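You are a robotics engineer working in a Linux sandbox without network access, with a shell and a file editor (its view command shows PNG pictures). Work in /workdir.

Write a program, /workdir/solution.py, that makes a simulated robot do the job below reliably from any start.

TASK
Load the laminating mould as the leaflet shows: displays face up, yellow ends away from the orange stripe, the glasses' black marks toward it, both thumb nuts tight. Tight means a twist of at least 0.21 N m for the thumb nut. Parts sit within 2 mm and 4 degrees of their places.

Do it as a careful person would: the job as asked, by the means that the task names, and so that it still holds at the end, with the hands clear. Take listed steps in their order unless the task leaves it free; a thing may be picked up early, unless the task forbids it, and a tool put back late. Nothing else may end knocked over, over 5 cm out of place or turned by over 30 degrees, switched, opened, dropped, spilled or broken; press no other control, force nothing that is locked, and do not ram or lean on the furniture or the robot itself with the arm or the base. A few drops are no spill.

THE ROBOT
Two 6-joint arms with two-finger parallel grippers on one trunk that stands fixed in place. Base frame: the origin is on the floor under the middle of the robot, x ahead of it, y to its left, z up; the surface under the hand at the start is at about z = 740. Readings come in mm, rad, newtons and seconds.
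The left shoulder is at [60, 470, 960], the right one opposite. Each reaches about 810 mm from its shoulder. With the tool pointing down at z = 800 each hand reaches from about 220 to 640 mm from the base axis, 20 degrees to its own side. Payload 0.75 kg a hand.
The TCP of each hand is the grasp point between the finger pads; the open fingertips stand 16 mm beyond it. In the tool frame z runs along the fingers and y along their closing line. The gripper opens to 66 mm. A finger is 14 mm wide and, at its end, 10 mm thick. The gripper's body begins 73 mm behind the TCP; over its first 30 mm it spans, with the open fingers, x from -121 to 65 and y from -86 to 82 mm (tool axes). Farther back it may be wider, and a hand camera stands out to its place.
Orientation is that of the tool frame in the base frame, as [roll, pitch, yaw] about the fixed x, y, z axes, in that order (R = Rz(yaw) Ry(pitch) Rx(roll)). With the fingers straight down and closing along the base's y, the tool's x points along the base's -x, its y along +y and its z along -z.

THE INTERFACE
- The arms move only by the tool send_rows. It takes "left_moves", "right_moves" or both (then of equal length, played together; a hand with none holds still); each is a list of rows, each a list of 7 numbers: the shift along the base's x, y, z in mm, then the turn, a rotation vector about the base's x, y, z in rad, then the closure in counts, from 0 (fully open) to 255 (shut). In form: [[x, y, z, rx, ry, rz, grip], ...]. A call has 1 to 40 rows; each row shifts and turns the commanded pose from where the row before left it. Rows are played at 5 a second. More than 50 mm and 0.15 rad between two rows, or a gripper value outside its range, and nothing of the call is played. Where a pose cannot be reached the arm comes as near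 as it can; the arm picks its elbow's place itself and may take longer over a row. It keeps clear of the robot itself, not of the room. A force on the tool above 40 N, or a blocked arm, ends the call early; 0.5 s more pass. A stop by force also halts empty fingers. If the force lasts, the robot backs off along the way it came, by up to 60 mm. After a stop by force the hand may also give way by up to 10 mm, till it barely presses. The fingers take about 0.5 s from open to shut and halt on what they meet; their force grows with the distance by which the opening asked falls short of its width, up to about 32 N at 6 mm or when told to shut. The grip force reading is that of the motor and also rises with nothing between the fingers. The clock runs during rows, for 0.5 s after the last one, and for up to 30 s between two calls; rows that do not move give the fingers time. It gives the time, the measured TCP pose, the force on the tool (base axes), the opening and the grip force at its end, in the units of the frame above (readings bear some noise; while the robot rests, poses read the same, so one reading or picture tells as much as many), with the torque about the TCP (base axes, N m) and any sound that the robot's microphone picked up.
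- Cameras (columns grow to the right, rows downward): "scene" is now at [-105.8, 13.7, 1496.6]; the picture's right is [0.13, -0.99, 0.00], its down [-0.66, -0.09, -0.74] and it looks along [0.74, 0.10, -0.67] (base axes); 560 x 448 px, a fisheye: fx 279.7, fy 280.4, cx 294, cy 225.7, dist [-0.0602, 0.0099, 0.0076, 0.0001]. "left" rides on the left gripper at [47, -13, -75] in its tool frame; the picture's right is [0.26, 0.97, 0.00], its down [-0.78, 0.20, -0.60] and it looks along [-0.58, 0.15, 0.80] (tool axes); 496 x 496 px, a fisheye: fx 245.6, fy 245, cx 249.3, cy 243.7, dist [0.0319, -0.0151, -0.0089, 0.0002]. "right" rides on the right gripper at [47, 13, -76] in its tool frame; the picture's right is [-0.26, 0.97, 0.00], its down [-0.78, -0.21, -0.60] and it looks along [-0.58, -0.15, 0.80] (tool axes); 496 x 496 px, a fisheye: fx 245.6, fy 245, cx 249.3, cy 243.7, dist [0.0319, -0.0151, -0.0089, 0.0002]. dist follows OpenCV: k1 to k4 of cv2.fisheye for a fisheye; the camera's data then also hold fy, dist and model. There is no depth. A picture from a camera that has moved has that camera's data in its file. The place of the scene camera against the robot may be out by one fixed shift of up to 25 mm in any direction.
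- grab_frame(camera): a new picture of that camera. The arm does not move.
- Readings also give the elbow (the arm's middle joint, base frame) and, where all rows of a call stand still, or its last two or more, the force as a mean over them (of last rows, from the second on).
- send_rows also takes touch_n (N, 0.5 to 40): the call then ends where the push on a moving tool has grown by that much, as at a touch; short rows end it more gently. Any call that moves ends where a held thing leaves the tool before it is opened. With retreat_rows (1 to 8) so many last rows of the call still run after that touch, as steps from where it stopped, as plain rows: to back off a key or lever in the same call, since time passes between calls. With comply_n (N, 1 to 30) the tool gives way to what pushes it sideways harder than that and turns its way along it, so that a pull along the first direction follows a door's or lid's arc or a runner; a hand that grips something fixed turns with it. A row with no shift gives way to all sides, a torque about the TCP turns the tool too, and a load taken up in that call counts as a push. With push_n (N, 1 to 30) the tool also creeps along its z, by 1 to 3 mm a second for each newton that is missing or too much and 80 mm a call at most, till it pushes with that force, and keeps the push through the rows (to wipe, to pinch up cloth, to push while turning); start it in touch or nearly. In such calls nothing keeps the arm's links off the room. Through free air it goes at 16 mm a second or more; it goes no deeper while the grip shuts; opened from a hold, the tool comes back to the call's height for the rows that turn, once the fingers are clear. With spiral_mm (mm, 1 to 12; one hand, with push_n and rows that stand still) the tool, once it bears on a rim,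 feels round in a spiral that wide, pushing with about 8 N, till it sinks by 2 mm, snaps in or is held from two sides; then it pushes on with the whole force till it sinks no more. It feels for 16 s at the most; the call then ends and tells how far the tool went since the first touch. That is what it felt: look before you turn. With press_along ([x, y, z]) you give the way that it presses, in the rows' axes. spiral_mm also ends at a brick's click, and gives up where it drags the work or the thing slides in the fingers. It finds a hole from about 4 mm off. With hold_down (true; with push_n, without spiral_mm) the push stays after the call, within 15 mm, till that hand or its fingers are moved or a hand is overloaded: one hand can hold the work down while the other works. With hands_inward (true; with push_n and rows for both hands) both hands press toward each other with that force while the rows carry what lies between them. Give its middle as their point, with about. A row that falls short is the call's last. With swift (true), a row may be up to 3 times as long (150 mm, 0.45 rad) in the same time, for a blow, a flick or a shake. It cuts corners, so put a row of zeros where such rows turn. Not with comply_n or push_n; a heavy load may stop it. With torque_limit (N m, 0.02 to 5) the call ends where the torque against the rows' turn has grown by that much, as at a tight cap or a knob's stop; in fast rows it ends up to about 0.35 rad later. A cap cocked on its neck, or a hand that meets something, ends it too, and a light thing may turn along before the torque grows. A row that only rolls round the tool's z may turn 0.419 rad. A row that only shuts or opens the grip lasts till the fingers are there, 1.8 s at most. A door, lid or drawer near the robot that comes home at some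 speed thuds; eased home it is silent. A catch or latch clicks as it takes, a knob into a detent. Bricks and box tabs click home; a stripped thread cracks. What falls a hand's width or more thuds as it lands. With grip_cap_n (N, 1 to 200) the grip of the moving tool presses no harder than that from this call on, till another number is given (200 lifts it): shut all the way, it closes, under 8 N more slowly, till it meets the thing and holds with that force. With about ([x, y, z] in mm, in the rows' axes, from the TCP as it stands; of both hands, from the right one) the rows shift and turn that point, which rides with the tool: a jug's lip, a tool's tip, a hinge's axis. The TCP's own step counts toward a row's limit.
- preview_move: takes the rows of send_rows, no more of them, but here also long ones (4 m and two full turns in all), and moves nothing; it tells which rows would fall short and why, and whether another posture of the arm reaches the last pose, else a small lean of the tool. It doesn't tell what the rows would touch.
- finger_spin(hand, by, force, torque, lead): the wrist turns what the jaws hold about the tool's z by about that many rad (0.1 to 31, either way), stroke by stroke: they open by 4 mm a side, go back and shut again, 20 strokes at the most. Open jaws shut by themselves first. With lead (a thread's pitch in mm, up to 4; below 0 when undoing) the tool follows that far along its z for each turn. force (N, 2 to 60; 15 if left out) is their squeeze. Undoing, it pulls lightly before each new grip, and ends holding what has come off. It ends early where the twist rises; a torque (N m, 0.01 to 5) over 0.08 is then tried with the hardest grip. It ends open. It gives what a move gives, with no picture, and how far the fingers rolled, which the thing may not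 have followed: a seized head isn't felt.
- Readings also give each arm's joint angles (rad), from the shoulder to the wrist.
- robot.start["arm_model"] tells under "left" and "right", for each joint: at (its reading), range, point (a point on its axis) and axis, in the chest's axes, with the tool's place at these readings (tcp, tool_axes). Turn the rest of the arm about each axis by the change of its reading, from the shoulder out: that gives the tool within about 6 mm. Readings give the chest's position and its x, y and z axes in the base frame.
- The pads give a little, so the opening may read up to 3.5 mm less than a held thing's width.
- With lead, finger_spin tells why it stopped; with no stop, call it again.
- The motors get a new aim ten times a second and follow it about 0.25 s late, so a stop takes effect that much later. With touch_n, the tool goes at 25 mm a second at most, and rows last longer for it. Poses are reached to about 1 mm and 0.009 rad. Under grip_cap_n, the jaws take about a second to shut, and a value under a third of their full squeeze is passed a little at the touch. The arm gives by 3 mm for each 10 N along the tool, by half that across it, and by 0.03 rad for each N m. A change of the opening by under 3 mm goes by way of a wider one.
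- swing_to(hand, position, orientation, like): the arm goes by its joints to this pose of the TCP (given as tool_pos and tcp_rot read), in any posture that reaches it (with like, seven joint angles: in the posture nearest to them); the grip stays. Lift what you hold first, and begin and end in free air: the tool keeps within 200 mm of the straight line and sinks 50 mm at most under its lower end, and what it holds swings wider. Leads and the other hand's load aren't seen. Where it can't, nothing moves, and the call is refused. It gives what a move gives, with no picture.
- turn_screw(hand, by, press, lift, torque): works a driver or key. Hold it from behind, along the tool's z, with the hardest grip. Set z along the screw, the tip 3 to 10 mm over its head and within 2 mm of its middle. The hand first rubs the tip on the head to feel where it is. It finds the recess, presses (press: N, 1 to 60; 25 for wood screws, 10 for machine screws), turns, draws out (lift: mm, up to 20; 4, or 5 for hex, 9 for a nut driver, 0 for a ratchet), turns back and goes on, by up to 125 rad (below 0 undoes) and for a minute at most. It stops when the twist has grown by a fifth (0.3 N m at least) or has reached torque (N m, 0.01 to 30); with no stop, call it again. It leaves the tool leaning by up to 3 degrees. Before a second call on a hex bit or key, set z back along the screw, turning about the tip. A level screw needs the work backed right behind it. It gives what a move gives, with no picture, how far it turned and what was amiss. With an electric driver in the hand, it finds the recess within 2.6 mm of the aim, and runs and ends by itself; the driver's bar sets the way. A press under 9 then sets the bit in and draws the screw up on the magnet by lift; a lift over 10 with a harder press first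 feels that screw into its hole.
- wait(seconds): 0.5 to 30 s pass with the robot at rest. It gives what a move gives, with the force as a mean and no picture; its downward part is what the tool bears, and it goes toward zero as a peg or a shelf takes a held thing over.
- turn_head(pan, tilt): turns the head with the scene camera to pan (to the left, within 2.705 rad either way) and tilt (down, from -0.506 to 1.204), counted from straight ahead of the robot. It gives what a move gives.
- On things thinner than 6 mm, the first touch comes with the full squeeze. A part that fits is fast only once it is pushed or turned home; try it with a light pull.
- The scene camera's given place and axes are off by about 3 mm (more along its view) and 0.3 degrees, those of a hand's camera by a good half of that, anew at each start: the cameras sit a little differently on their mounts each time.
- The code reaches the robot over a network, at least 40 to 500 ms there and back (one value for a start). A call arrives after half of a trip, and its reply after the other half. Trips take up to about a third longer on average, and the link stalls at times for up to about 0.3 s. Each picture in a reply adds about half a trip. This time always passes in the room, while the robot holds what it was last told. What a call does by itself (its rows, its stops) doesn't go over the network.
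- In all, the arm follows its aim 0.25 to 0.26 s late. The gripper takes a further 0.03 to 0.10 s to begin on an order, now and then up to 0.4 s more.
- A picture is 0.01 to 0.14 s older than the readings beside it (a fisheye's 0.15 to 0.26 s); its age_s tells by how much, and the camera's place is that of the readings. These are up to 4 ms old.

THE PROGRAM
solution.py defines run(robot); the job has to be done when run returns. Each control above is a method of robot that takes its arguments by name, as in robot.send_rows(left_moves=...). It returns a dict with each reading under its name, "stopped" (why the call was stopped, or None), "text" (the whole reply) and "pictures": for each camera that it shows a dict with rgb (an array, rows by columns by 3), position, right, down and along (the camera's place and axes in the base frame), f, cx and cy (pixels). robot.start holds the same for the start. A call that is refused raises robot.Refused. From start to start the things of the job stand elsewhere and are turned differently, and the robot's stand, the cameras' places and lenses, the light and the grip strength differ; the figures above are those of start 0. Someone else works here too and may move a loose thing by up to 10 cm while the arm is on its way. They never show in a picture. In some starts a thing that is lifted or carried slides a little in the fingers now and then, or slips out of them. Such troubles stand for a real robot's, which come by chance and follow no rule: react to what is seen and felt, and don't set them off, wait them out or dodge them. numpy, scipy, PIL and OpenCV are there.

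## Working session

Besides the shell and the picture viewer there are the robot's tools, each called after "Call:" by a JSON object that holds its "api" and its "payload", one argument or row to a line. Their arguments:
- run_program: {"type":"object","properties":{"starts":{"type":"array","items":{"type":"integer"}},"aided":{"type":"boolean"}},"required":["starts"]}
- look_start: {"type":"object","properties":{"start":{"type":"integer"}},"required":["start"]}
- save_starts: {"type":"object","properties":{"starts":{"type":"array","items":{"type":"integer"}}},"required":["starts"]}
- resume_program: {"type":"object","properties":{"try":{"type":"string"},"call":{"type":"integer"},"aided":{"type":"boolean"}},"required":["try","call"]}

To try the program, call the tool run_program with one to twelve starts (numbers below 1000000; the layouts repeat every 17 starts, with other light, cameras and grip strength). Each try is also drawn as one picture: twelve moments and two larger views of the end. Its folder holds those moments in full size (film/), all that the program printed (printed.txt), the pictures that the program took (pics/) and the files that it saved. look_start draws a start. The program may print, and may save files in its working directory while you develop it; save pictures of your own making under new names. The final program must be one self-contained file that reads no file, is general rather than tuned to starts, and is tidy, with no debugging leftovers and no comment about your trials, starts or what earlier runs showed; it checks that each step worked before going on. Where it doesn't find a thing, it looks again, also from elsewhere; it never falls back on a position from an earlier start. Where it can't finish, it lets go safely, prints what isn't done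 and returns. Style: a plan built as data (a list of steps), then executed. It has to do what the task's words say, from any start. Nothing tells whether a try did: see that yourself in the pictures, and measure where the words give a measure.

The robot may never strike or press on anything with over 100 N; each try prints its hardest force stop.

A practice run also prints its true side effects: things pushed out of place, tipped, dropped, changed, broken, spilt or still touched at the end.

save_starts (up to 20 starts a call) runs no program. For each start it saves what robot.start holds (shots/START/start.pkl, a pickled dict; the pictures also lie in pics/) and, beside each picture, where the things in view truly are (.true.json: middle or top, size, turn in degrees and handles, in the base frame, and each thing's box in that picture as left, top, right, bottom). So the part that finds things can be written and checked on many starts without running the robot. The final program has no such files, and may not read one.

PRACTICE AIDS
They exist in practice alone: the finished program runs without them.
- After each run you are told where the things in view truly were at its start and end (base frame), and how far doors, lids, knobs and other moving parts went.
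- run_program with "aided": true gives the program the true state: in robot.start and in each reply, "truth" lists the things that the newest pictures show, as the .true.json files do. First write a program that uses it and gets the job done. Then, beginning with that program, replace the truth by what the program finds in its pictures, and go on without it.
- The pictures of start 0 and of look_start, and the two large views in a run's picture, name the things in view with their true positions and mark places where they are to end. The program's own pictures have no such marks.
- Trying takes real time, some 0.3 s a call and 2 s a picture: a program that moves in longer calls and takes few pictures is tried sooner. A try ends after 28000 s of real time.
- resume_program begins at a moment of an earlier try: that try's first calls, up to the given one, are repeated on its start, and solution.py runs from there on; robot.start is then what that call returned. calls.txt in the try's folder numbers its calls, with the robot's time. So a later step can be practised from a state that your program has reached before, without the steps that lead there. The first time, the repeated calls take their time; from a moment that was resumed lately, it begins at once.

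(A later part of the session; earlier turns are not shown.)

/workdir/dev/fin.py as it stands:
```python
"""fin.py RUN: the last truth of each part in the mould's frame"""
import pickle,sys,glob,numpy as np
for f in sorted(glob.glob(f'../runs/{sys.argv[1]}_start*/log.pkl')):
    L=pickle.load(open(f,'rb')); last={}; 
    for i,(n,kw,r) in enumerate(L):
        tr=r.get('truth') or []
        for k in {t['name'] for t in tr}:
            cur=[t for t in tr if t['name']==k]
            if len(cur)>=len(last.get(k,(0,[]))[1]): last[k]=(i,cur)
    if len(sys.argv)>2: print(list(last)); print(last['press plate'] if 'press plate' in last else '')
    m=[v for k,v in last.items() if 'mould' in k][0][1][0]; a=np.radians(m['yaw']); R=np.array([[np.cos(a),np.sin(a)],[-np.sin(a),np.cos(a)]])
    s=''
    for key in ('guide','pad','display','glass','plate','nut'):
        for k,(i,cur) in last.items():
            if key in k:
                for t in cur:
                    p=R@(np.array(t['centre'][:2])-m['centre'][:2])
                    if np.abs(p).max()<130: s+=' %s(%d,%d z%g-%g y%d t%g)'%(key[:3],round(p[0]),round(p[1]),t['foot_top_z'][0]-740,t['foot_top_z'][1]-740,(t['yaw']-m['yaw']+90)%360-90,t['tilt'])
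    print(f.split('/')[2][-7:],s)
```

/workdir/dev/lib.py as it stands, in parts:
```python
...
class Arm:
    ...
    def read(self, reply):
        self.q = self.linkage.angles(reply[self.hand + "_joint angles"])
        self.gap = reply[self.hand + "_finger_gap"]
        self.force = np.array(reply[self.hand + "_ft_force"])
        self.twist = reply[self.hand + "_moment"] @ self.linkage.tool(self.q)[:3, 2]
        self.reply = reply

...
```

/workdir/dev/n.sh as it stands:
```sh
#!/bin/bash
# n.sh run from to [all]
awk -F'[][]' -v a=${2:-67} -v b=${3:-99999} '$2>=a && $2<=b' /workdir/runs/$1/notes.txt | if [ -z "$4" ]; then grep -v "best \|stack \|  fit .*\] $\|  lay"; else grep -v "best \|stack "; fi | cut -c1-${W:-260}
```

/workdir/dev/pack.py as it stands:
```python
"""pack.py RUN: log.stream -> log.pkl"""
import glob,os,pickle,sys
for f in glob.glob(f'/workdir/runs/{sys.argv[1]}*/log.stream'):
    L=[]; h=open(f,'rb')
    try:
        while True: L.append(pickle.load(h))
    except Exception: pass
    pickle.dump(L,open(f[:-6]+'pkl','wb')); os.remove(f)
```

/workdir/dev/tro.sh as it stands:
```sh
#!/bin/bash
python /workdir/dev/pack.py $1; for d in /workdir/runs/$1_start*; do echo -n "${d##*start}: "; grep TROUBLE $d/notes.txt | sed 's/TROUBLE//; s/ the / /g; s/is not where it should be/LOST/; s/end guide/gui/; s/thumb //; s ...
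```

Call:
{"api": "run_program", "payload": {
  "starts": [93,94,95,96,97,98,99,100,101,102,103,104],
  "aided": true
}}

```text
start 93: the program ran to its end; ended at 1588 s after 563 calls; force stops 0; side effects: none; picture: runs/031_start93/film.png
truly, at the start (base frame, mm): laminating mould middle [364.0, -91.0, 766.0], turned -87.0 degrees; end guide middle [635.0, -284.0, 751.0], turned 168.0 degrees; end guide middle [408.0, -378.0, 751.0], turned -141.0 degrees; end guide middle [444.0, -287.0, 751.0], turned -87.0 degrees; end guide middle [738.0, -338.0, 751.0], turned 15.0 degrees; silicone pad middle [617.0, 314.0, 749.0], turned -95.0 degrees; silicone pad middle [590.0, 220.0, 752.0], turned 101.0 degrees; bare display middle [668.0, 122.0, 741.0], turned 12.0 degrees; bare display middle [609.0, -127.0, 749.0], turned 117.0 degrees; cover glass middle [520.0, 172.0, 752.0], turned 121.0 degrees; cover glass middle [543.0, 57.0, 752.0], turned 93.0 degrees; press plate middle [356.0, 222.0, 759.0], turned 84.0 degrees; thumb nut middle [517.0, -276.0, 748.0], turned 90.0 degrees; thumb nut middle [378.0, -282.0, 748.0], turned 67.0 degrees; sheet rest middle [556.0, 55.0, 745.0], turned -90.0 degrees; zoom camera middle [505.0, -465.0, 744.0], turned -90.0 degrees
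truly, at the end (base frame, mm): laminating mould middle [363.0, -92.0, 766.0], turned -88.0 degrees; end guide middle [425.0, -41.0, 765.0], turned -87.0 degrees; end guide middle [302.0, -142.0, 765.0], turned 92.0 degrees; end guide middle [429.0, -137.0, 765.0], turned -87.0 degrees; end guide middle [298.0, -47.0, 765.0], turned 92.0 degrees; cover glass middle [365.0, -140.0, 771.0], turned -88.0 degrees; press plate middle [363.0, -91.0, 791.0], turned -88.0 degrees; thumb nut middle [359.0, 12.0, 789.0], turned 83.0 degrees; thumb nut middle [368.0, -195.0, 789.0], turned -167.0 degrees; battery cell middle [345.0, -570.0, 743.0], turned -90.0 degrees; battery cell middle [345.0, -505.0, 743.0], turned -84.0 degrees; main board middle [435.0, -505.0, 743.0], turned -90.0 degrees; copper shield lid middle [585.0, -642.0, 753.0], turned -90.0 degrees; parts rest middle [585.0, -700.0, 745.0], turned -90.0 degrees

start 94: the program ran to its end; ended at 1748 s after 597 calls; force stops 0; side effects: none; picture: runs/031_start94/film.png
truly, at the start (base frame, mm): laminating mould middle [330.0, 25.0, 766.0], turned -90.0 degrees; end guide middle [356.0, -130.0, 751.0], turned -167.0 degrees; end guide middle [614.0, -266.0, 751.0], turned -65.0 degrees; end guide middle [332.0, -204.0, 751.0], turned -34.0 degrees; end guide middle [488.0, -180.0, 751.0], turned -103.0 degrees; silicone pad middle [587.0, 439.0, 744.0], turned -142.0 degrees; silicone pad middle [588.0, 271.0, 751.0], turned -126.0 degrees; bare display middle [499.0, -49.0, 754.0], turned 75.0 degrees; bare display middle [571.0, -7.0, 752.0], turned -124.0 degrees; cover glass middle [521.0, -61.0, 752.0], turned -122.0 degrees; cover glass middle [519.0, 30.0, 754.0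], turned 99.0 degrees; press plate middle [331.0, 316.0, 759.0], turned -81.0 degrees; thumb nut middle [627.0, -115.0, 748.0], turned 129.0 degrees; thumb nut middle [398.0, -309.0, 748.0], turned 85.0 degrees; sheet rest middle [522.0, 148.0, 745.0], turned -92.0 degrees; zoom camera middle [455.0, -365.0, 744.0], turned -90.0 degrees
truly, at the end (base frame, mm): laminating mould middle [329.0, 25.0, 766.0], turned -89.0 degrees; end guide middle [265.0, 73.0, 765.0], turned 91.0 degrees; end guide middle [392.0, 74.0, 765.0], turned -89.0 degrees; end guide middle [266.0, -23.0, 765.0], turned 91.0 degrees; end guide middle [393.0, -22.0, 765.0], turned -89.0 degrees; press plate middle [329.0, 24.0, 790.0], turned -90.0 degrees; thumb nut middle [328.0, 129.0, 789.0], turned 107.0 degrees; thumb nut middle [330.0, -79.0, 789.0], turned 15.0 degrees; battery cell middle [295.0, -470.0, 743.0], turned -90.0 degrees; earpiece middle [375.0, -470.0, 743.0], turned -96.0 degrees; battery cell middle [295.0, -405.0, 743.0], turned -84.0 degrees; front camera middle [455.0, -470.0, 743.0], turned -90.0 degrees; main board middle [385.0, -405.0, 743.0], turned -90.0 degrees; wide camera middle [455.0, -415.0, 744.0], turned -90.0 degrees; parts rest middle [535.0, -600.0, 745.0], turned -90.0 degrees; zoom camera middle [455.0, -365.0, 744.0], turned -90.0 degrees

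start 95: the program ran to its end; ended at 1777 s after 629 calls; force stops 0; side effects: none; picture: runs/031_start95/film.png
truly, at the start (base frame, mm): laminating mould middle [357.0, 35.0, 766.0], turned -87.0 degrees; end guide middle [317.0, -313.0, 751.0], turned 102.0 degrees; end guide middle [350.0, -174.0, 751.0], turned 96.0 degrees; end guide middle [519.0, -138.0, 751.0], turned -179.0 degrees; end guide middle [516.0, -297.0, 751.0], turned 121.0 degrees; silicone pad middle [545.0, 394.0, 753.0], turned -95.0 degrees; silicone pad middle [612.0, 291.0, 750.0], turned 76.0 degrees; bare display middle [591.0, 6.0, 749.0], turned -33.0 degrees; bare display middle [593.0, 163.0, 751.0], turned 119.0 degrees; cover glass middle [637.0, 261.0, 741.0], turned -174.0 degrees; cover glass middle [597.0, 137.0, 749.0], turned -106.0 degrees; press plate middle [357.0, 307.0, 759.0], turned 90.0 degrees; thumb nut middle [614.0, -208.0, 748.0], turned 105.0 degrees; thumb nut middle [446.0, -250.0, 748.0], turned 120.0 degrees; sheet rest middle [534.0, 169.0, 745.0], turned -93.0 degrees
truly, at the end (base frame, mm): laminating mould middle [356.0, 35.0, 766.0], turned -87.0 degrees; end guide middle [295.0, -17.0, 765.0], turned 93.0 degrees; end guide middle [290.0, 79.0, 765.0], turned 94.0 degrees; end guide middle [417.0, 87.0, 765.0], turned -87.0 degrees; end guide middle [423.0, -9.0, 765.0], turned -87.0 degrees; press plate middle [357.0, 35.0, 790.0], turned 93.0 degrees; thumb nut middle [350.0, 138.0, 789.0], turned -130.0 degrees; thumb nut middle [362.0, -69.0, 789.0], turned 100.0 degrees; battery cell middle [345.0, -470.0, 743.0], turned -90.0 degrees; earpiece middle [425.0, -470.0, 743.0], turned -96.0 degrees; battery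 cell middle [345.0, -405.0, 743.0], turned -84.0 degrees; main board middle [435.0, -405.0, 743.0], turned -90.0 degrees; front camera middle [505.0, -470.0, 743.0], turned -90.0 degrees; wide camera middle [505.0, -415.0, 744.0], turned -90.0 degrees; parts rest middle [585.0, -600.0, 745.0], turned -90.0 degrees; zoom camera middle [505.0, -365.0, 744.0], turned -90.0 degrees

start 96: the program ran to its end; ended at 1871 s after 603 calls; force stops 0; side effects: none; picture: runs/031_start96/film.png
truly, at the start (base frame, mm): laminating mould middle [366.0, 38.0, 766.0], turned -90.0 degrees; end guide middle [628.0, -338.0, 751.0], turned -59.0 degrees; end guide middle [492.0, -168.0, 751.0], turned 108.0 degrees; end guide middle [397.0, -281.0, 751.0], turned 117.0 degrees; end guide middle [301.0, -270.0, 751.0], turned -1.0 degrees; silicone pad middle [648.0, 418.0, 748.0], turned -92.0 degrees; silicone pad middle [618.0, 283.0, 752.0], turned 101.0 degrees; bare display middle [580.0, -46.0, 752.0], turned -4.0 degrees; bare display middle [515.0, 151.0, 752.0], turned -174.0 degrees; cover glass middle [646.0, 224.0, 750.0], turned 92.0 degrees; cover glass middle [610.0, 36.0, 751.0], turned 97.0 degrees; press plate middle [395.0, 299.0, 759.0], turned -88.0 degrees; thumb nut middle [683.0, -178.0, 748.0], turned -105.0 degrees; thumb nut middle [329.0, -162.0, 748.0], turned -158.0 degrees; sheet rest middle [563.0, 150.0, 745.0], turned -90.0 degrees
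truly, at the end (base frame, mm): laminating mould middle [366.0, 38.0, 766.0], turned -89.0 degrees; end guide middle [302.0, 85.0, 765.0], turned 90.0 degrees; end guide middle [430.0, -9.0, 765.0], turned -89.0 degrees; end guide middle [429.0, 87.0, 765.0], turned -89.0 degrees; end guide middle [303.0, -11.0, 765.0], turned 91.0 degrees; press plate middle [366.0, 38.0, 790.0], turned -89.0 degrees; thumb nut middle [364.0, 142.0, 789.0], turned -48.0 degrees; thumb nut middle [367.0, -66.0, 789.0], turned 45.0 degrees; battery cell middle [345.0, -470.0, 743.0], turned -90.0 degrees; earpiece middle [425.0, -470.0, 743.0], turned -96.0 degrees; battery cell middle [345.0, -405.0, 743.0], turned -84.0 degrees; main board middle [435.0, -405.0, 743.0], turned -90.0 degrees; wide camera middle [505.0, -415.0, 744.0], turned -90.0 degrees; parts rest middle [585.0, -600.0, 745.0], turned -90.0 degrees; zoom camera middle [505.0, -365.0, 744.0], turned -90.0 degrees

start 97: the program ran to its end; ended at 1900 s after 631 calls; force stops 0; side effects: none; picture: runs/031_start97/film.png
truly, at the start (base frame, mm): laminating mould middle [365.0, 31.0, 766.0], turned -91.0 degrees; end guide middle [314.0, -183.0, 751.0], turned -179.0 degrees; end guide middle [408.0, -301.0, 751.0], turned -50.0 degrees; end guide middle [410.0, -184.0, 751.0], turned 82.0 degrees; end guide middle [541.0, -284.0, 751.0], turned 127.0 degrees; silicone pad middle [554.0, 403.0, 750.0], turned 79.0 degrees; silicone pad middle [631.0, 293.0, 751.0], turned 80.0 degrees; bare display middle [516.0, 220.0, 750.0], turned 70.0 degrees; bare display middle [625.0, 67.0, 752.0], turned 49.0 degrees; cover glass middle [585.0, 60.0, 754.0], turned -7.0 degrees;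 cover glass middle [657.0, -89.0, 743.0], turned -176.0 degrees; press plate middle [335.0, 326.0, 759.0], turned -104.0 degrees; thumb nut middle [672.0, -256.0, 748.0], turned -114.0 degrees; thumb nut middle [493.0, -206.0, 748.0], turned -158.0 degrees; sheet rest middle [575.0, 149.0, 745.0], turned -89.0 degrees
truly, at the end (base frame, mm): laminating mould middle [365.0, 31.0, 766.0], turned -90.0 degrees; end guide middle [301.0, -17.0, 765.0], turned 89.0 degrees; end guide middle [302.0, 79.0, 765.0], turned 89.0 degrees; end guide middle [428.0, -18.0, 765.0], turned -90.0 degrees; end guide middle [429.0, 78.0, 765.0], turned -91.0 degrees; press plate middle [365.0, 31.0, 790.0], turned 89.0 degrees; thumb nut middle [366.0, 135.0, 789.0], turned -167.0 degrees; thumb nut middle [364.0, -73.0, 789.0], turned 60.0 degrees; battery cell middle [345.0, -470.0, 743.0], turned -90.0 degrees; earpiece middle [425.0, -470.0, 743.0], turned -96.0 degrees; battery cell middle [345.0, -405.0, 743.0], turned -84.0 degrees; main board middle [435.0, -405.0, 743.0], turned -90.0 degrees; wide camera middle [505.0, -415.0, 744.0], turned -90.0 degrees; parts rest middle [585.0, -600.0, 745.0], turned -90.0 degrees; zoom camera middle [505.0, -365.0, 744.0], turned -90.0 degrees

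start 98: the program ran to its end; ended at 1510 s after 501 calls; force stops 0; side effects: none; picture: runs/031_start98/film.png
truly, at the start (base frame, mm): laminating mould middle [327.0, 70.0, 766.0], turned -88.0 degrees; end guide middle [303.0, -110.0, 751.0], turned -84.0 degrees; end guide middle [315.0, -231.0, 751.0], turned 177.0 degrees; end guide middle [571.0, -116.0, 751.0], turned 141.0 degrees; end guide middle [515.0, -217.0, 751.0], turned -56.0 degrees; silicone pad middle [569.0, 427.0, 753.0], turned 87.0 degrees; silicone pad middle [517.0, 338.0, 753.0], turned -92.0 degrees; bare display middle [549.0, 4.0, 750.0], turned -97.0 degrees; bare display middle [507.0, 121.0, 752.0], turned -64.0 degrees; cover glass middle [501.0, 229.0, 752.0], turned 45.0 degrees; cover glass middle [503.0, 18.0, 754.0], turned 97.0 degrees; press plate middle [295.0, 372.0, 759.0], turned -83.0 degrees; thumb nut middle [616.0, 161.0, 748.0], turned 149.0 degrees; thumb nut middle [483.0, -130.0, 748.0], turned 144.0 degrees; sheet rest middle [508.0, 204.0, 745.0], turned -94.0 degrees
truly, at the end (base frame, mm): laminating mould middle [325.0, 71.0, 766.0], turned -87.0 degrees; end guide middle [386.0, 122.0, 765.0], turned -87.0 degrees; end guide middle [265.0, 20.0, 765.0], turned 93.0 degrees; end guide middle [391.0, 26.0, 765.0], turned -87.0 degrees; end guide middle [259.0, 115.0, 765.0], turned 93.0 degrees; press plate middle [325.0, 71.0, 791.0], turned 93.0 degrees; thumb nut middle [320.0, 175.0, 790.0], turned 34.0 degrees; thumb nut middle [331.0, -33.0, 789.0], turned -38.0 degrees; battery cell middle [295.0, -420.0, 743.0], turned -90.0 degrees; earpiece middle [375.0, -420.0, 743.0], turned -96.0 degrees; battery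 cell middle [295.0, -355.0, 743.0], turned -84.0 degrees; front camera middle [455.0, -420.0, 743.0], turned -90.0 degrees; parts rest middle [535.0, -550.0, 745.0], turned -90.0 degrees; main board middle [385.0, -355.0, 743.0], turned -90.0 degrees; wide camera middle [455.0, -365.0, 744.0], turned -90.0 degrees; zoom camera middle [455.0, -315.0, 744.0], turned -90.0 degrees

start 99: the program ran to its end; ended at 1849 s after 652 calls; force stops 0; side effects: none; picture: runs/031_start99/film.png
truly, at the start (base frame, mm): laminating mould middle [369.0, -74.0, 766.0], turned -90.0 degrees; end guide middle [310.0, -410.0, 751.0], turned -123.0 degrees; end guide middle [432.0, -388.0, 751.0], turned -61.0 degrees; end guide middle [463.0, -290.0, 751.0], turned 28.0 degrees; end guide middle [580.0, -288.0, 751.0], turned -8.0 degrees; silicone pad middle [535.0, 256.0, 753.0], turned -85.0 degrees; silicone pad middle [626.0, 196.0, 749.0], turned 153.0 degrees; bare display middle [632.0, 63.0, 749.0], turned -100.0 degrees; bare display middle [573.0, -78.0, 753.0], turned 29.0 degrees; cover glass middle [636.0, -402.0, 741.0], turned -155.0 degrees; cover glass middle [570.0, -142.0, 752.0], turned 30.0 degrees; press plate middle [353.0, 202.0, 759.0], turned -89.0 degrees; thumb nut middle [717.0, -263.0, 748.0], turned -143.0 degrees; thumb nut middle [367.0, -287.0, 748.0], turned -49.0 degrees; sheet rest middle [561.0, 32.0, 745.0], turned -83.0 degrees; battery cell middle [345.0, -505.0, 743.0], turned -84.0 degrees
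truly, at the end (base frame, mm): laminating mould middle [368.0, -74.0, 766.0], turned -90.0 degrees; end guide middle [305.0, -122.0, 765.0], turned 90.0 degrees; end guide middle [305.0, -26.0, 765.0], turned 90.0 degrees; end guide middle [432.0, -121.0, 765.0], turned -90.0 degrees; end guide middle [432.0, -26.0, 765.0], turned -90.0 degrees; press plate middle [369.0, -75.0, 790.0], turned 90.0 degrees; thumb nut middle [368.0, 30.0, 789.0], turned 112.0 degrees; thumb nut middle [368.0, -178.0, 789.0], turned -112.0 degrees; battery cell middle [345.0, -570.0, 743.0], turned -90.0 degrees; battery cell middle [345.0, -505.0, 743.0], turned -84.0 degrees; main board middle [435.0, -505.0, 743.0], turned -90.0 degrees; copper shield lid middle [585.0, -642.0, 753.0], turned -90.0 degrees; parts rest middle [585.0, -700.0, 745.0], turned -90.0 degrees

start 100: the program ran to its end; ended at 1706 s after 593 calls; force stops 0; side effects: none; picture: runs/031_start100/film.png
truly, at the start (base frame, mm): laminating mould middle [371.0, 37.0, 766.0], turned -95.0 degrees; end guide middle [446.0, -258.0, 751.0], turned -152.0 degrees; end guide middle [325.0, -144.0, 751.0], turned 22.0 degrees; end guide middle [532.0, -280.0, 751.0], turned 84.0 degrees; end guide middle [507.0, -148.0, 751.0], turned -102.0 degrees; silicone pad middle [544.0, 401.0, 753.0], turned 104.0 degrees; silicone pad middle [555.0, 320.0, 755.0], turned 88.0 degrees; bare display middle [605.0, -27.0, 753.0], turned 52.0 degrees; bare display middle [657.0, 162.0, 747.0], turned 2.0 degrees; cover glass middle [639.0, 314.0, 750.0], turned -10.0 degrees; cover glass middle [583.0, 4.0, 752.0], turned -25.0 degrees; press plate middle [382.0, 336.0, 759.0], turned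 -94.0 degrees; thumb nut middle [421.0, -159.0, 748.0], turned -125.0 degrees; thumb nut middle [652.0, -144.0, 748.0], turned -175.0 degrees; sheet rest middle [585.0, 176.0, 745.0], turned -90.0 degrees; battery cell middle [345.0, -405.0, 743.0], turned -84.0 degrees
truly, at the end (base frame, mm): laminating mould middle [371.0, 37.0, 766.0], turned -95.0 degrees; end guide middle [311.0, 90.0, 765.0], turned 85.0 degrees; end guide middle [304.0, -6.0, 765.0], turned 86.0 degrees; end guide middle [430.0, -16.0, 765.0], turned -94.0 degrees; end guide middle [438.0, 80.0, 765.0], turned -95.0 degrees; press plate middle [372.0, 36.0, 790.0], turned -95.0 degrees; thumb nut middle [363.0, -67.0, 789.0], turned -68.0 degrees; thumb nut middle [379.0, 141.0, 789.0], turned 77.0 degrees; battery cell middle [345.0, -470.0, 743.0], turned -90.0 degrees; earpiece middle [425.0, -470.0, 743.0], turned -96.0 degrees; battery cell middle [345.0, -405.0, 743.0], turned -84.0 degrees; main board middle [435.0, -405.0, 743.0], turned -90.0 degrees; wide camera middle [505.0, -415.0, 744.0], turned -90.0 degrees; parts rest middle [585.0, -600.0, 745.0], turned -90.0 degrees; zoom camera middle [505.0, -365.0, 744.0], turned -90.0 degrees

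start 101: the program ran to its end; ended at 1664 s after 586 calls; force stops 0; side effects: none; picture: runs/031_start101/film.png
truly, at the start (base frame, mm): laminating mould middle [380.0, 25.0, 766.0], turned -90.0 degrees; end guide middle [301.0, -177.0, 751.0], turned 169.0 degrees; end guide middle [443.0, -147.0, 751.0], turned 22.0 degrees; end guide middle [589.0, -216.0, 751.0], turned 75.0 degrees; end guide middle [507.0, -272.0, 751.0], turned 117.0 degrees; silicone pad middle [609.0, 433.0, 745.0], turned 90.0 degrees; silicone pad middle [547.0, 72.0, 755.0], turned -21.0 degrees; bare display middle [627.0, -35.0, 752.0], turned -174.0 degrees; bare display middle [636.0, 186.0, 750.0], turned 118.0 degrees; cover glass middle [562.0, 147.0, 753.0], turned -178.0 degrees; cover glass middle [632.0, 110.0, 752.0], turned -106.0 degrees; press plate middle [386.0, 325.0, 759.0], turned 108.0 degrees; thumb nut middle [651.0, -225.0, 748.0], turned -133.0 degrees; thumb nut middle [440.0, -209.0, 748.0], turned -83.0 degrees; battery cell middle [345.0, -405.0, 743.0], turned -84.0 degrees; main board middle [435.0, -405.0, 743.0], turned -90.0 degrees
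truly, at the end (base frame, mm): laminating mould middle [379.0, 25.0, 766.0], turned -90.0 degrees; end guide middle [316.0, -23.0, 765.0], turned 90.0 degrees; end guide middle [443.0, -24.0, 765.0], turned -90.0 degrees; end guide middle [316.0, 73.0, 765.0], turned 90.0 degrees; end guide middle [443.0, 72.0, 765.0], turned -90.0 degrees; press plate middle [379.0, 26.0, 790.0], turned -90.0 degrees; thumb nut middle [379.0, 129.0, 789.0], turned 144.0 degrees; thumb nut middle [379.0, -79.0, 789.0], turned 100.0 degrees; battery cell middle [345.0, -470.0, 743.0], turned -90.0 degrees; earpiece middle [425.0, -470.0, 743.0], turned -96.0 degrees; battery cell middle [345.0, -405.0, 743.0], turned -84.0 degrees; main board middle [435.0, -405.0, 743.0], turned -90.0 degrees; front camera middle [505.0, -470.0, 743.0], turned -90.0 degrees; wide camera middle [505.0, -415.0, 744.0], turned -90.0 degrees; parts rest middle [585.0, -600.0, 745.0], turned -90.0 degrees; zoom camera middle [505.0, -365.0, 744.0], turned -90.0 degrees

start 102: the program ran to its end; ended at 1774 s after 638 calls; force stops 0; side effects: none; picture: runs/031_start102/film.png
truly, at the start (base frame, mm): laminating mould middle [376.0, -47.0, 766.0], turned -79.0 degrees; end guide middle [288.0, -279.0, 751.0], turned -94.0 degrees; end guide middle [416.0, -260.0, 751.0], turned -114.0 degrees; end guide middle [576.0, -377.0, 751.0], turned -120.0 degrees; end guide middle [499.0, -323.0, 751.0], turned -90.0 degrees; silicone pad middle [604.0, 303.0, 751.0], turned -115.0 degrees; silicone pad middle [612.0, 212.0, 752.0], turned -115.0 degrees; bare display middle [563.0, 95.0, 752.0], turned -92.0 degrees; bare display middle [581.0, -25.0, 752.0], turned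 -74.0 degrees; cover glass middle [651.0, -118.0, 747.0], turned 155.0 degrees; cover glass middle [600.0, -134.0, 753.0], turned 36.0 degrees; press plate middle [400.0, 230.0, 759.0], turned 80.0 degrees; thumb nut middle [424.0, -377.0, 748.0], turned 51.0 degrees; thumb nut middle [559.0, -283.0, 748.0], turned -41.0 degrees; sheet rest middle [563.0, 50.0, 745.0], turned -90.0 degrees; battery cell middle [345.0, -505.0, 743.0], turned -84.0 degrees
truly, at the end (base frame, mm): laminating mould middle [376.0, -48.0, 766.0], turned -79.0 degrees; end guide middle [323.0, -107.0, 765.0], turned 101.0 degrees; end guide middle [305.0, -12.0, 765.0], turned 101.0 degrees; end guide middle [430.0, 12.0, 765.0], turned -79.0 degrees; end guide middle [448.0, -82.0, 765.0], turned -79.0 degrees; press plate middle [377.0, -47.0, 790.0], turned -79.0 degrees; thumb nut middle [356.0, 55.0, 789.0], turned -65.0 degrees; thumb nut middle [396.0, -150.0, 789.0], turned 149.0 degrees; battery cell middle [345.0, -570.0, 743.0], turned -90.0 degrees; battery cell middle [345.0, -505.0, 743.0], turned -84.0 degrees; main board middle [435.0, -505.0, 743.0], turned -90.0 degrees; copper shield lid middle [585.0, -642.0, 753.0], turned -90.0 degrees; parts rest middle [585.0, -700.0, 745.0], turned -90.0 degrees

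start 103: the program ran to its end; ended at 1589 s after 539 calls; force stops 0; side effects: none; picture: runs/031_start103/film.png
truly, at the start (base frame, mm): laminating mould middle [376.0, 136.0, 766.0], turned -90.0 degrees; end guide middle [367.0, -128.0, 751.0], turned 163.0 degrees; end guide middle [309.0, -55.0, 751.0], turned -164.0 degrees; end guide middle [606.0, -86.0, 751.0], turned -44.0 degrees; end guide middle [524.0, -124.0, 751.0], turned -67.0 degrees; silicone pad middle [537.0, 432.0, 753.0], turned 161.0 degrees; silicone pad middle [587.0, 86.0, 752.0], turned 63.0 degrees; bare display middle [661.0, 383.0, 741.0], turned -176.0 degrees; bare display middle [533.0, 211.0, 754.0], turned -27.0 degrees; cover glass middle [634.0, 354.0, 749.0], turned -68.0 degrees; cover glass middle [551.0, 183.0, 752.0], turned 81.0 degrees; press plate middle [381.0, 405.0, 759.0], turned -82.0 degrees; thumb nut middle [627.0, -162.0, 748.0], turned 90.0 degrees; thumb nut middle [431.0, -72.0, 748.0], turned -176.0 degrees; sheet rest middle [563.0, 250.0, 745.0], turned -90.0 degrees; battery cell middle [345.0, -305.0, 743.0], turned -84.0 degrees
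truly, at the end (base frame, mm): laminating mould middle [376.0, 135.0, 766.0], turned -89.0 degrees; end guide middle [313.0, 87.0, 765.0], turned 91.0 degrees; end guide middle [312.0, 183.0, 765.0], turned 90.0 degrees; end guide middle [439.0, 184.0, 765.0], turned -90.0 degrees; silicone pad middle [375.0, 184.0, 766.0], turned 91.0 degrees; press plate middle [377.0, 135.0, 790.0], turned 91.0 degrees; thumb nut middle [375.0, 239.0, 789.0], turned 24.0 degrees; thumb nut middle [377.0, 31.0, 789.0], turned -2.0 degrees; battery cell middle [345.0, -370.0, 743.0], turned -90.0 degrees; earpiece middle [425.0, -370.0, 743.0], turned -96.0 degrees; battery cell middle [345.0, -305.0, 743.0], turned -84.0 degrees; front camera middle [505.0, -370.0, 743.0], turned -90.0 degrees; parts rest middle [585.0, -500.0, 745.0], turned -90.0 degrees; main board middle [435.0, -305.0, 743.0], turned -90.0 degrees

start 104: the program ran to its end; ended at 1738 s after 577 calls; force stops 0; side effects: none; picture: runs/031_start104/film.png
truly, at the start (base frame, mm): laminating mould middle [364.0, 21.0, 766.0], turned -93.0 degrees; end guide middle [422.0, -205.0, 751.0], turned -1.0 degrees; end guide middle [317.0, -197.0, 751.0], turned 159.0 degrees; end guide middle [563.0, -282.0, 751.0], turned 143.0 degrees; end guide middle [392.0, -288.0, 751.0], turned -147.0 degrees; silicone pad middle [526.0, 388.0, 753.0], turned 87.0 degrees; silicone pad middle [648.0, 302.0, 749.0], turned 153.0 degrees; bare display middle [525.0, 31.0, 752.0], turned 165.0 degrees; bare display middle [615.0, 4.0, 752.0], turned -36.0 degrees; cover glass middle [545.0, 285.0, 752.0], turned -77.0 degrees; cover glass middle [590.0, -83.0, 752.0], turned 88.0 degrees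; press plate middle [328.0, 329.0, 759.0], turned -92.0 degrees; thumb nut middle [481.0, -153.0, 748.0], turned 51.0 degrees; thumb nut middle [621.0, -151.0, 748.0], turned 45.0 degrees; sheet rest middle [563.0, 150.0, 745.0], turned -90.0 degrees; battery cell middle [345.0, -405.0, 743.0], turned -84.0 degrees
truly, at the end (base frame, mm): laminating mould middle [364.0, 22.0, 766.0], turned -93.0 degrees; end guide middle [425.0, -29.0, 765.0], turned -93.0 degrees; end guide middle [298.0, -23.0, 765.0], turned 87.0 degrees; end guide middle [430.0, 66.0, 765.0], turned -93.0 degrees; end guide middle [303.0, 73.0, 765.0], turned 88.0 degrees; press plate middle [364.0, 21.0, 790.0], turned -93.0 degrees; thumb nut middle [358.0, -82.0, 789.0], turned -45.0 degrees; thumb nut middle [369.0, 125.0, 789.0], turned 138.0 degrees; battery cell middle [345.0, -470.0, 743.0], turned -90.0 degrees; earpiece middle [425.0, -470.0, 743.0], turned -96.0 degrees; battery cell middle [345.0, -405.0, 743.0], turned -84.0 degrees; main board middle [435.0, -405.0, 743.0], turned -90.0 degrees; wide camera middle [505.0, -415.0, 744.0], turned -90.0 degrees; parts rest middle [585.0, -600.0, 745.0], turned -90.0 degrees; zoom camera middle [505.0, -365.0, 744.0], turned -90.0 degrees
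```

```bash
cd /workdir/dev && ./tro.sh 031 2>&1 | grep -v '^$'; python fin.py 031 | cut -c1-250; cat ../runs/031_start93/printed.txt | tail -5 | cut -c1-600
```

```text
100: 2x[253] display LOST;
101: 
102: [75] gui LOST;[185] pad LOST;[285] display LOST;[346] glass LOST;
103: 
104: [238] display LOST;[263] display unseated;
93: 
94: [213] display LOST;[330] hand does not get to plate;[384] nut LOST;[407] nut is not seen in hand;
95: [141] gui LOST;[217] pad unseated;[256] miss display;[342] miss glass;
96: [172] pad unseated;[254] glass LOST;[295] display unseated;
97: [219] display LOST;[252] glass LOST;[268] miss glass;2x[285] glass LOST;
98: 
99: 2x[269] display LOST;
tart100  gui(-48,-64 z14-36 y180 t0) gui(49,-63 z14-36 y181 t0) gui(48,63 z14-36 y1 t0) gui(-49,63 z14-36 y0 t0) pad(-48,0 z24-28 y181 t0) pad(48,0 z24-28 y181 t0) dis(-48,0 z28-30 y1 t0) dis(48,0 z28-30 y0 t0) gla(-47,0 z30-31 y1 t0) gla(48,0 z30-31
tart101  gui(48,-63 z14-36 y180 t0) gui(49,64 z14-36 y0 t0) gui(-48,-63 z14-36 y180 t0) gui(-47,64 z14-36 y0 t0) pad(-48,0 z24-28 y180 t0) pad(48,0 z24-28 y180 t0) dis(48,0 z28-30 y0 t0) dis(-47,1 z28-30 y0 t0) gla(-47,1 z30-31 y0 t0) gla(49,0 z30-31
tart102  gui(48,-63 z14-36 y180 t0) gui(-49,-63 z14-36 y180 t0) gui(-49,64 z14-36 y0 t0) gui(47,64 z14-36 y0 t0) pad(-49,0 z24-28 y180 t0) pad(48,1 z24-28 y0 t0) dis(-49,1 z28-30 y0 t0) dis(48,1 z28-30 y0 t0) gla(47,1 z30-31 y0 t0) gla(-49,1 z30-31 y
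tart103  gui(47,-64 z14-36 y180 t0) gui(-49,-63 z14-36 y179 t0) gui(-48,64 z14-36 y-1 t0) gui(48,63 z14-36 y0 t0) pad(-49,0 z24-28 y180 t0) pad(48,-1 z24-28 y180 t0) dis(-49,1 z28-30 y-1 t0) dis(47,-1 z28-30 y0 t0) gla(-48,1 z30-31 y-1 t0) gla(48,0 z
tart104  gui(48,64 z14-36 y0 t0) gui(48,-64 z14-36 y180 t0) gui(-47,64 z14-36 y0 t0) gui(-48,-64 z14-36 y181 t0) pad(-48,0 z24-28 y180 t0) pad(48,1 z24-28 y180 t0) dis(-48,0 z28-30 y0 t0) dis(48,1 z27-30 y0 t0) gla(-47,0 z30-31 y0 t0) gla(48,1 z30-31
start93  gui(-49,64 z14-36 y1 t0) gui(48,-63 z14-36 y180 t0) gui(47,64 z14-36 y1 t0) gui(-47,-63 z14-36 y180 t0) pad(-48,0 z24-28 y180 t0) pad(47,0 z24-28 y1 t0) dis(-48,0 z28-30 y1 t0) dis(48,0 z28-30 y0 t0) gla(-48,1 z30-32 y1 t0) gla(48,0 z30-32 y
start94  gui(-49,-63 z14-36 y180 t0) gui(-48,64 z14-36 y0 t0) gui(47,-64 z14-36 y180 t0) gui(48,63 z14-36 y0 t0) pad(-49,0 z24-28 y0 t0) pad(47,-1 z24-28 y0 t0) dis(48,0 z28-30 y0 t0) dis(-49,1 z28-30 y0 t0) gla(48,0 z30-31 y-1 t0) gla(-49,1 z30-31 y
start95  gui(49,-64 z14-36 y180 t0) gui(-47,-64 z14-36 y181 t0) gui(-49,64 z14-36 y0 t0) gui(47,65 z14-36 y0 t0) pad(-48,0 z24-28 y0 t0) pad(48,0 z24-28 y180 t0) dis(48,1 z28-30 y0 t0) dis(-48,0 z28-30 y0 t0) gla(-48,1 z30-31 y0 t0) gla(48,0 z30-31 y
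start96  gui(-48,-63 z14-36 y179 t0) gui(48,63 z14-36 y0 t0) gui(-48,64 z14-36 y0 t0) gui(48,-64 z14-36 y180 t0) pad(-48,0 z24-28 y180 t0) pad(47,-1 z24-28 y180 t0) dis(48,0 z28-30 y0 t0) dis(-48,1 z28-30 y0 t0) gla(48,0 z30-31 y0 t0) gla(-48,1 z30-3
start97  gui(48,-64 z14-36 y179 t0) gui(-48,-63 z14-36 y179 t0) gui(49,63 z14-36 y0 t0) gui(-47,64 z14-36 y-1 t0) pad(-48,0 z24-28 y0 t0) pad(48,0 z24-28 y179 t0) dis(49,0 z28-30 y-1 t0) dis(-48,0 z28-30 y0 t0) gla(-48,0 z30-31 y-1 t0) gla(49,-1 z30-
start98  gui(-48,64 z14-36 y0 t0) gui(48,-63 z14-36 y180 t0) gui(48,64 z14-36 y0 t0) gui(-47,-64 z14-36 y180 t0) pad(-48,0 z24-28 y0 t0) pad(48,0 z24-28 y0 t0) dis(48,0 z28-31 y0 t0) dis(-47,0 z28-30 y0 t0) gla(-47,-1 z30-32 y0 t0) gla(48,0 z30-32 y0
start99  gui(48,-63 z14-36 y180 t0) gui(-48,-63 z14-36 y180 t0) gui(47,64 z14-36 y0 t0) gui(-48,64 z14-36 y0 t0) pad(-48,1 z24-28 y180 t0) pad(48,0 z24-28 y180 t0) dis(-48,1 z28-30 y0 t0) dis(48,1 z28-30 y0 t0) gla(-48,1 z30-31 y0 t0) gla(48,1 z30-31
```

```bash
cd /workdir/dev && for s in 93 94 95 96 97 98 99 100 101 102 103 104; do python - $s <<'E'
import sys,re
L=open(f'../runs/031_start{sys.argv[1]}/notes.txt').read().split('\n')
out=[];cur=[]
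for l in L:
    if ' tq ' in l: cur.append(l.split()[2])
    elif ' rolled ' in l:
        if cur: out.append(' '.join(cur)+' (end of wrist)'); cur=[]
        roll=l
    elif 'home?' in l: out.append(' '.join(cur[-7:])+f' n={len(cur)} z='+l.split()[-1]); cur=[]
print(sys.argv[1],' | '.join(out))
E
done; python fin.py 031 | cut -c230-420
```

```text
93 -0.54 -0.57 n=2 z=41.42] | -0.47 -0.56 n=2 z=41.22]
94 -0.32 -0.22 -0.28 -0.36 -0.27 -0.43 -0.48 n=8 z=41.08] | -0.22 -0.24 -0.24 -0.28 -0.35 -0.38 -0.37 n=10 z=40.31]
95 -0.31 -0.29 -0.33 -0.31 -0.35 -0.37 -0.40 n=11 z=40.97] | -0.31 -0.31 -0.34 -0.30 -0.39 -0.34 -0.42 n=13 z=42.32]
96 -0.27 -0.29 -0.27 -0.31 -0.29 -0.38 -0.36 n=10 z=] | 0.03 0.02 -0.15 -0.37 -0.31 -0.42 -0.37 n=19 z=42.79]
97 0.03 -0.15 -0.26 -0.31 -0.28 -0.44 -0.42 n=15 z=41.79] | -0.23 -0.31 -0.28 -0.36 -0.39 n=5 z=40.63]
98 -0.44 -0.57 n=2 z=] | -0.26 -0.39 -0.45 n=3 z=42.81]
99 -0.21 -0.24 -0.26 -0.34 -0.44 n=5 z=41.22] | -0.10 -0.04 0.10 -0.10 -0.31 -0.35 -0.45 n=19 z=41.84]
100 -0.22 -0.27 -0.35 -0.32 -0.43 n=5 z=41.65] | -0.28 -0.26 -0.28 -0.32 -0.36 -0.41 n=6 z=42.39]
101 -0.24 -0.29 -0.27 -0.36 -0.37 -0.42 n=6 z=40.94] | -0.16 -0.25 -0.29 -0.27 -0.32 -0.35 -0.42 n=7 z=]
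102 -0.32 -0.33 -0.29 -0.40 -0.33 -0.34 -0.44 n=16 z=40.63] | -0.31 -0.38 -0.31 -0.35 -0.36 -0.34 -0.45 n=16 z=41.35]
103 -0.26 -0.27 -0.29 -0.39 -0.36 n=5 z=42.23] | 0.20 0.12 -0.16 -0.31 -0.36 -0.37 -0.43 n=18 z=40.82]
104 -0.31 -0.38 -0.42 n=3 z=40.39] | -0.33 -0.31 -0.30 -0.31 -0.28 -0.38 -0.39 n=20 z=42.15]
1 t0) gla(48,0 z30-31 y0 t0) pla(1,1 z31-69 y0 t0) nut(104,1 z41-57 y27 t0) nut(-104,-1 z41-57 y172 t0)
0 t0) gla(49,0 z30-31 y0 t0) pla(-1,0 z31-69 y0 t0) nut(-104,0 z41-57 y234 t0) nut(104,0 z41-57 y190 t0)
0) gla(-49,1 z30-31 y0 t0) pla(-1,1 z31-69 y0 t0) nut(-105,0 z41-57 y14 t0) nut(104,0 z41-57 y228 t0)
31 y-1 t0) gla(48,0 z30-31 y0 t0) pla(0,1 z31-69 y180 t0) nut(-104,1 z41-57 y113 t0) nut(104,-1 z41-57 y87 t0)
0 t0) gla(48,1 z30-31 y0 t0) pla(1,0 z31-69 y0 t0) nut(104,-1 z41-57 y48 t0) nut(-103,0 z41-57 y231 t0)
t0) gla(48,0 z30-32 y0 t0) pla(-1,0 z32-70 y0 t0) nut(-104,0 z41-57 y171 t0) nut(103,1 z41-57 y-79 t0)
0) gla(-49,1 z30-31 y0 t0) pla(1,0 z31-69 y-1 t0) nut(-104,1 z41-57 y196 t0) nut(104,-1 z41-57 y104 t0)
t0) gla(48,0 z30-31 y0 t0) pla(0,1 z31-69 y180 t0) nut(-103,-1 z41-57 y-43 t0) nut(104,1 z41-57 y187 t0)
0 t0) gla(-48,1 z30-31 y-1 t0) pla(0,0 z31-69 y0 t0) nut(-104,0 z41-57 y41 t0) nut(104,-1 z41-57 y134 t0)
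-1 t0) gla(49,-1 z30-31 y-1 t0) pla(0,0 z31-69 y179 t0) nut(-104,1 z41-57 y-77 t0) nut(104,-1 z41-57 y150 t0)
0) gla(48,0 z30-32 y0 t0) pla(0,0 z31-70 y180 t0) nut(-104,0 z42-58 y121 t0) nut(104,1 z41-57 y49 t0)
0 t0) gla(48,1 z30-31 y0 t0) pla(1,1 z31-69 y180 t0) nut(-104,0 z41-57 y202 t0) nut(104,0 z41-57 y-22 t0)
```

```bash
cd /workdir/dev && W=150 ./n.sh 031_start94 322 345 | grep -v "  fit"; echo; W=150 ./n.sh 031_start94 378 425 | grep -v "settled"
```

```text
[324] MOVE pla(323,319,-0.2)L* 0.0/0.2 p0,0,17 =(322,27,31)
[329] settled 4.46
[330] TROUBLE the hand does not get to the press plate
[330] MOVE pla(323,319,-0.2)L* 0.8/1.0 p0,0,17 =(322,27,31)
[336] settled 2.31
[337] down 0 [-4.65 -2.04  3.53  0.26 -0.41  0.12] [-0.4, 0.5, -1.8]
[338] closed 19.80 32.60 [-4.44 -1.49  3.23  0.26 -0.41  0.12]
[340] in hand 19.80 [-0.07 -4.05  2.43  0.    0.34  0.09] 0.00
[340] MOVE pla(320,321,32.3)LH 0.0/0.2 p0,4,14 =(322,27,31)
[343] settled 0.81
[345] lowered 1 [-0.34 -0.02 -0.83  0.15 -0.   -0.19] 0.68 -0.67 [0.9, -0.3, 1.6]

[382] down 0 [ 0.57 -1.16 -0.94  0.04 -0.08 -0.23] [-1.6, -0.5, -0.5]
[383] closed 29.30 12.60 [ 0.49 -1.88 -0.09  0.23  0.14 -0.03]
[384] !! send_rows stopped in row 7 (right hand): the held thing left the tool; the commanded pose is now the measured one []
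[384] TROUBLE the thumb nut is not where it should be
[388]   fit mould share 0.39 sup 20 cost 3.82 [ 2.06  1.56  0.5  -0.02 -0.04  0.03] BAD
[390]   fit mould share 0.43 sup 158 cost 3.56 [ 1.88  0.5  -0.51  0.02 -0.07  0.09] BAD
[390] on top [0.6  0.32 0.39] [ 617.59 -111.11  740.  ]
[396] way up 0:0.80 1:0.18 2:0.51
[396] MOVE nut(617,-110,-0.1)R 0.5/2.7 l-0.45 p5,3,9 >(369,-7,41)
[398] MOVE nut(617,-110,-0.2)R* 0.5/2.7 l-0.45 p5,3,9 >(352,-21,41)
[402] down 0 [ 0.73  0.77 -0.03 -0.07  0.16 -0.22] [-4.8, -3.1, 0.1]
[403] closed 29.40 12.70 [ 0.76  1.42 -0.46 -0.25  0.29 -0.01]
[405] in hand 29.40 [ 2.18  0.89 -2.25  0.35 -1.28 -0.08] 0.00
[405] MOVE nut(618,-109,17.4)RH 0.0/2.2 l-0.43 p3,2,11 >(359,2,41)
[407]   fit thumb nut share 0.12 sup 31 cost 3.03 [ 0.    0.13 -1.38  0.1  -0.32  0.06] BAD
[407]   fit thumb nut share 0.45 sup 122 cost 18.02 [ -0.17   3.84  -4.17 -14.44  31.49   2.83] BAD
[407] TROUBLE the thumb nut is not seen in the hand
[407] MOVE nut(361,3,56.9)RH 0.0/2.0 l-0.43 p3,2,11 >(365,-1,41)
[409] MOVE nut(367,1,49.7)RH 0.0/2.5 l-1.04 r-0.04 p-4,-5,14 >(292,-5,41)
[411]   fit mould share 0.85 sup 56 cost 2.59 [ 0.    0.17  0.27 -0.17 -0.03  0.11] BAD
[413] lowered 1.50 [-0.89 -0.94 -1.83  0.08  0.43 -0.33] 1.30 -1.76 [-3.9, -1.9, 2.1]
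[416] MOVE nut(296,-14,41.5)L 0.0/0.1 p0,0,6 =(322,131,49)
[419] MOVE nut(296,-15,41.6)L* 0.0/0.1 p0,0,6 =(322,131,49)
[423] down 0 [ 0.65 -0.35 -1.05 -0.14  0.13  0.23] [-0.6, 0.5, 0.4]
[424] closed 29.20 12.70 [ 0.44 -0.23 -2.17 -0.12  0.18  0.23]
```

```bash
cd /workdir; cd dev; for s in 96 103 104 102; do echo "== $s"; grep -n "rolled\| tq \|home?" ../runs/031_start$s/notes.txt | tail -48 | awk '{ if ($2=="tq") printf "%s ", $3; else print "\n" $0 }' | cut -c1-220 | grep -v '^$' | tail -9; done
```

```text
== 96
603:[537] rolled 5.97 29.78 [-0.15 -0.4  22.69] 29.10 [1.6, 1.1, -0.1] -0.05 None
609:[544] rolled 2.70 35.75 [ 0.77 -1.05 22.84] 27.10 [0.5, 2.3, -0.7] -0.11 None
615:[553] rolled 5.96 38.44 [-0.08  0.44 21.8 ] 27.10 [0.3, -0.4, 0.7] -0.11 None
622:[560] rolled 1.63 38.44 [-0.6  -1.31 22.65] 26.80 [0.2, -0.5, -0.1] 0.29 stopped in row 26 (right hand): the torque grew by the amount asked; the commanded pose is now the measured one
-0.18 -0.22 -0.24 -0.27 -0.29 -0.27 -0.31 -0.29 -0.38 -0.36 
636:[573] home? [103.73  -0.17  41.6 ]
643:[579] rolled 0.30 44.40 [-0.42 -0.19 23.68] 28.80 [-0.1, -0.7, 0.0] 0.25 stopped in row 5 (left hand): the torque grew by the amount asked; the commanded pose is now the measured one
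-0.25 -0.30 -0.30 -0.27 -0.34 -0.21 -0.26 -0.19 -0.13 -0.12 -0.05 -0.09 0.03 0.02 -0.15 -0.37 -0.31 -0.42 -0.37 
666:[601] home? [-103.49   -0.82   42.79]
== 103
543:[480] rolled 5.96 29.78 [ 0.25 -0.18 24.47] 28.90 [-2.9, 4.1, 0.2] -0.08 None
549:[487] rolled 2.71 35.74 [ 0.3  -0.53 23.9 ] 27.10 [0.5, -2.2, 0.2] -0.06 None
556:[493] rolled 1.52 38.45 [ 0.04 -0.57 23.23] 27.10 [0.1, -0.1, 1.8] 0.27 stopped in row 24 (left hand): the torque grew by the amount asked; the commanded pose is now the measured one
-0.26 -0.27 -0.29 -0.39 -0.36 
565:[501] home? [103.69  -0.24  42.23]
571:[508] rolled 5.97 38.45 [-0.28 -0.19 21.47] 26.90 [2.0, 0.3, 0.5] -0.09 None
578:[516] rolled 1.64 44.42 [-2.86 -1.61 22.52] 28.60 [-0.8, -0.4, 0.2] 0.17 stopped in row 25 (left hand): the torque grew by the amount asked; the commanded pose is now the measured one
-0.27 -0.29 -0.28 -0.28 -0.28 -0.21 -0.16 -0.13 -0.10 -0.05 -0.03 0.20 0.12 -0.16 -0.31 -0.36 -0.37 -0.43 
600:[537] home? [-103.55   -0.55   40.82]
== 104
571:[514] rolled 5.97 29.79 [ 1.06 -0.2  20.96] 28.90 [1.2, 0.4, -0.6] -0.09 None
577:[521] rolled 2.69 35.76 [-1.57  0.79 22.94] 26.90 [-2.3, -4.4, -0.7] -0.11 None
583:[530] rolled 5.96 38.44 [-0.29  0.68 22.48] 28.70 [0.5, -2.0, -0.5] -0.06 None
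590:[538] rolled 3.46 38.45 [-1.36  0.67 22.74] 27.20 [0.0, 0.4, 0.4] 0.36 stopped in row 11 (right hand): the torque grew by the amount asked; the commanded pose is now the measured one
-0.31 -0.38 -0.42 
597:[544] home? [104.02  -0.29  40.39]
604:[552] rolled 0.16 44.40 [ 0.44  0.9  22.57] 26.70 [0.3, -0.6, 0.2] 0.19 stopped in row 3 (left hand): the torque grew by the amount asked; the commanded pose is now the measured one
-0.14 -0.18 -0.19 -0.14 -0.19 -0.19 -0.17 -0.21 -0.19 -0.23 -0.25 -0.25 -0.25 -0.33 -0.31 -0.30 -0.31 -0.28 -0.38 -0.39 
628:[575] home? [-103.81   -0.6    42.15]
== 102
640:[567] rolled 5.98 29.80 [-0.15 -0.27 22.6 ] 28.90 [-0.5, -1.8, 0.4] -0.06 None
646:[575] rolled 2.67 35.77 [ 0.79 -1.08 21.83] 27.30 [-1.5, -1.6, -0.3] -0.08 None
652:[585] rolled 5.95 38.44 [-0.46 -1.15 22.35] 27.20 [-2.5, 4.5, 0.1] -0.15 None
659:[592] rolled 1.77 38.45 [ 2.8  -0.98 22.09] 27.10 [-1.2, -0.9, 0.1] 0.23 stopped in row 27 (right hand): the torque grew by the amount asked; the commanded pose is now the measured one
-0.20 -0.20 -0.20 -0.20 -0.18 -0.29 -0.25 -0.29 -0.28 -0.32 -0.33 -0.29 -0.40 -0.33 -0.34 -0.44 
679:[611] home? [103.75  -1.45  40.63]
686:[617] rolled 0.63 44.39 [-1.18 -0.45 24.47] 26.80 [-1.1, 1.1, 0.6] 0.22 stopped in row 10 (left hand): the torque grew by the amount asked; the commanded pose is now the measured one
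-0.26 -0.24 -0.25 -0.25 -0.28 -0.24 -0.26 -0.30 -0.29 -0.31 -0.38 -0.31 -0.35 -0.36 -0.34 -0.45 
706:[636] home? [-104.4    -1.16   41.35]
```

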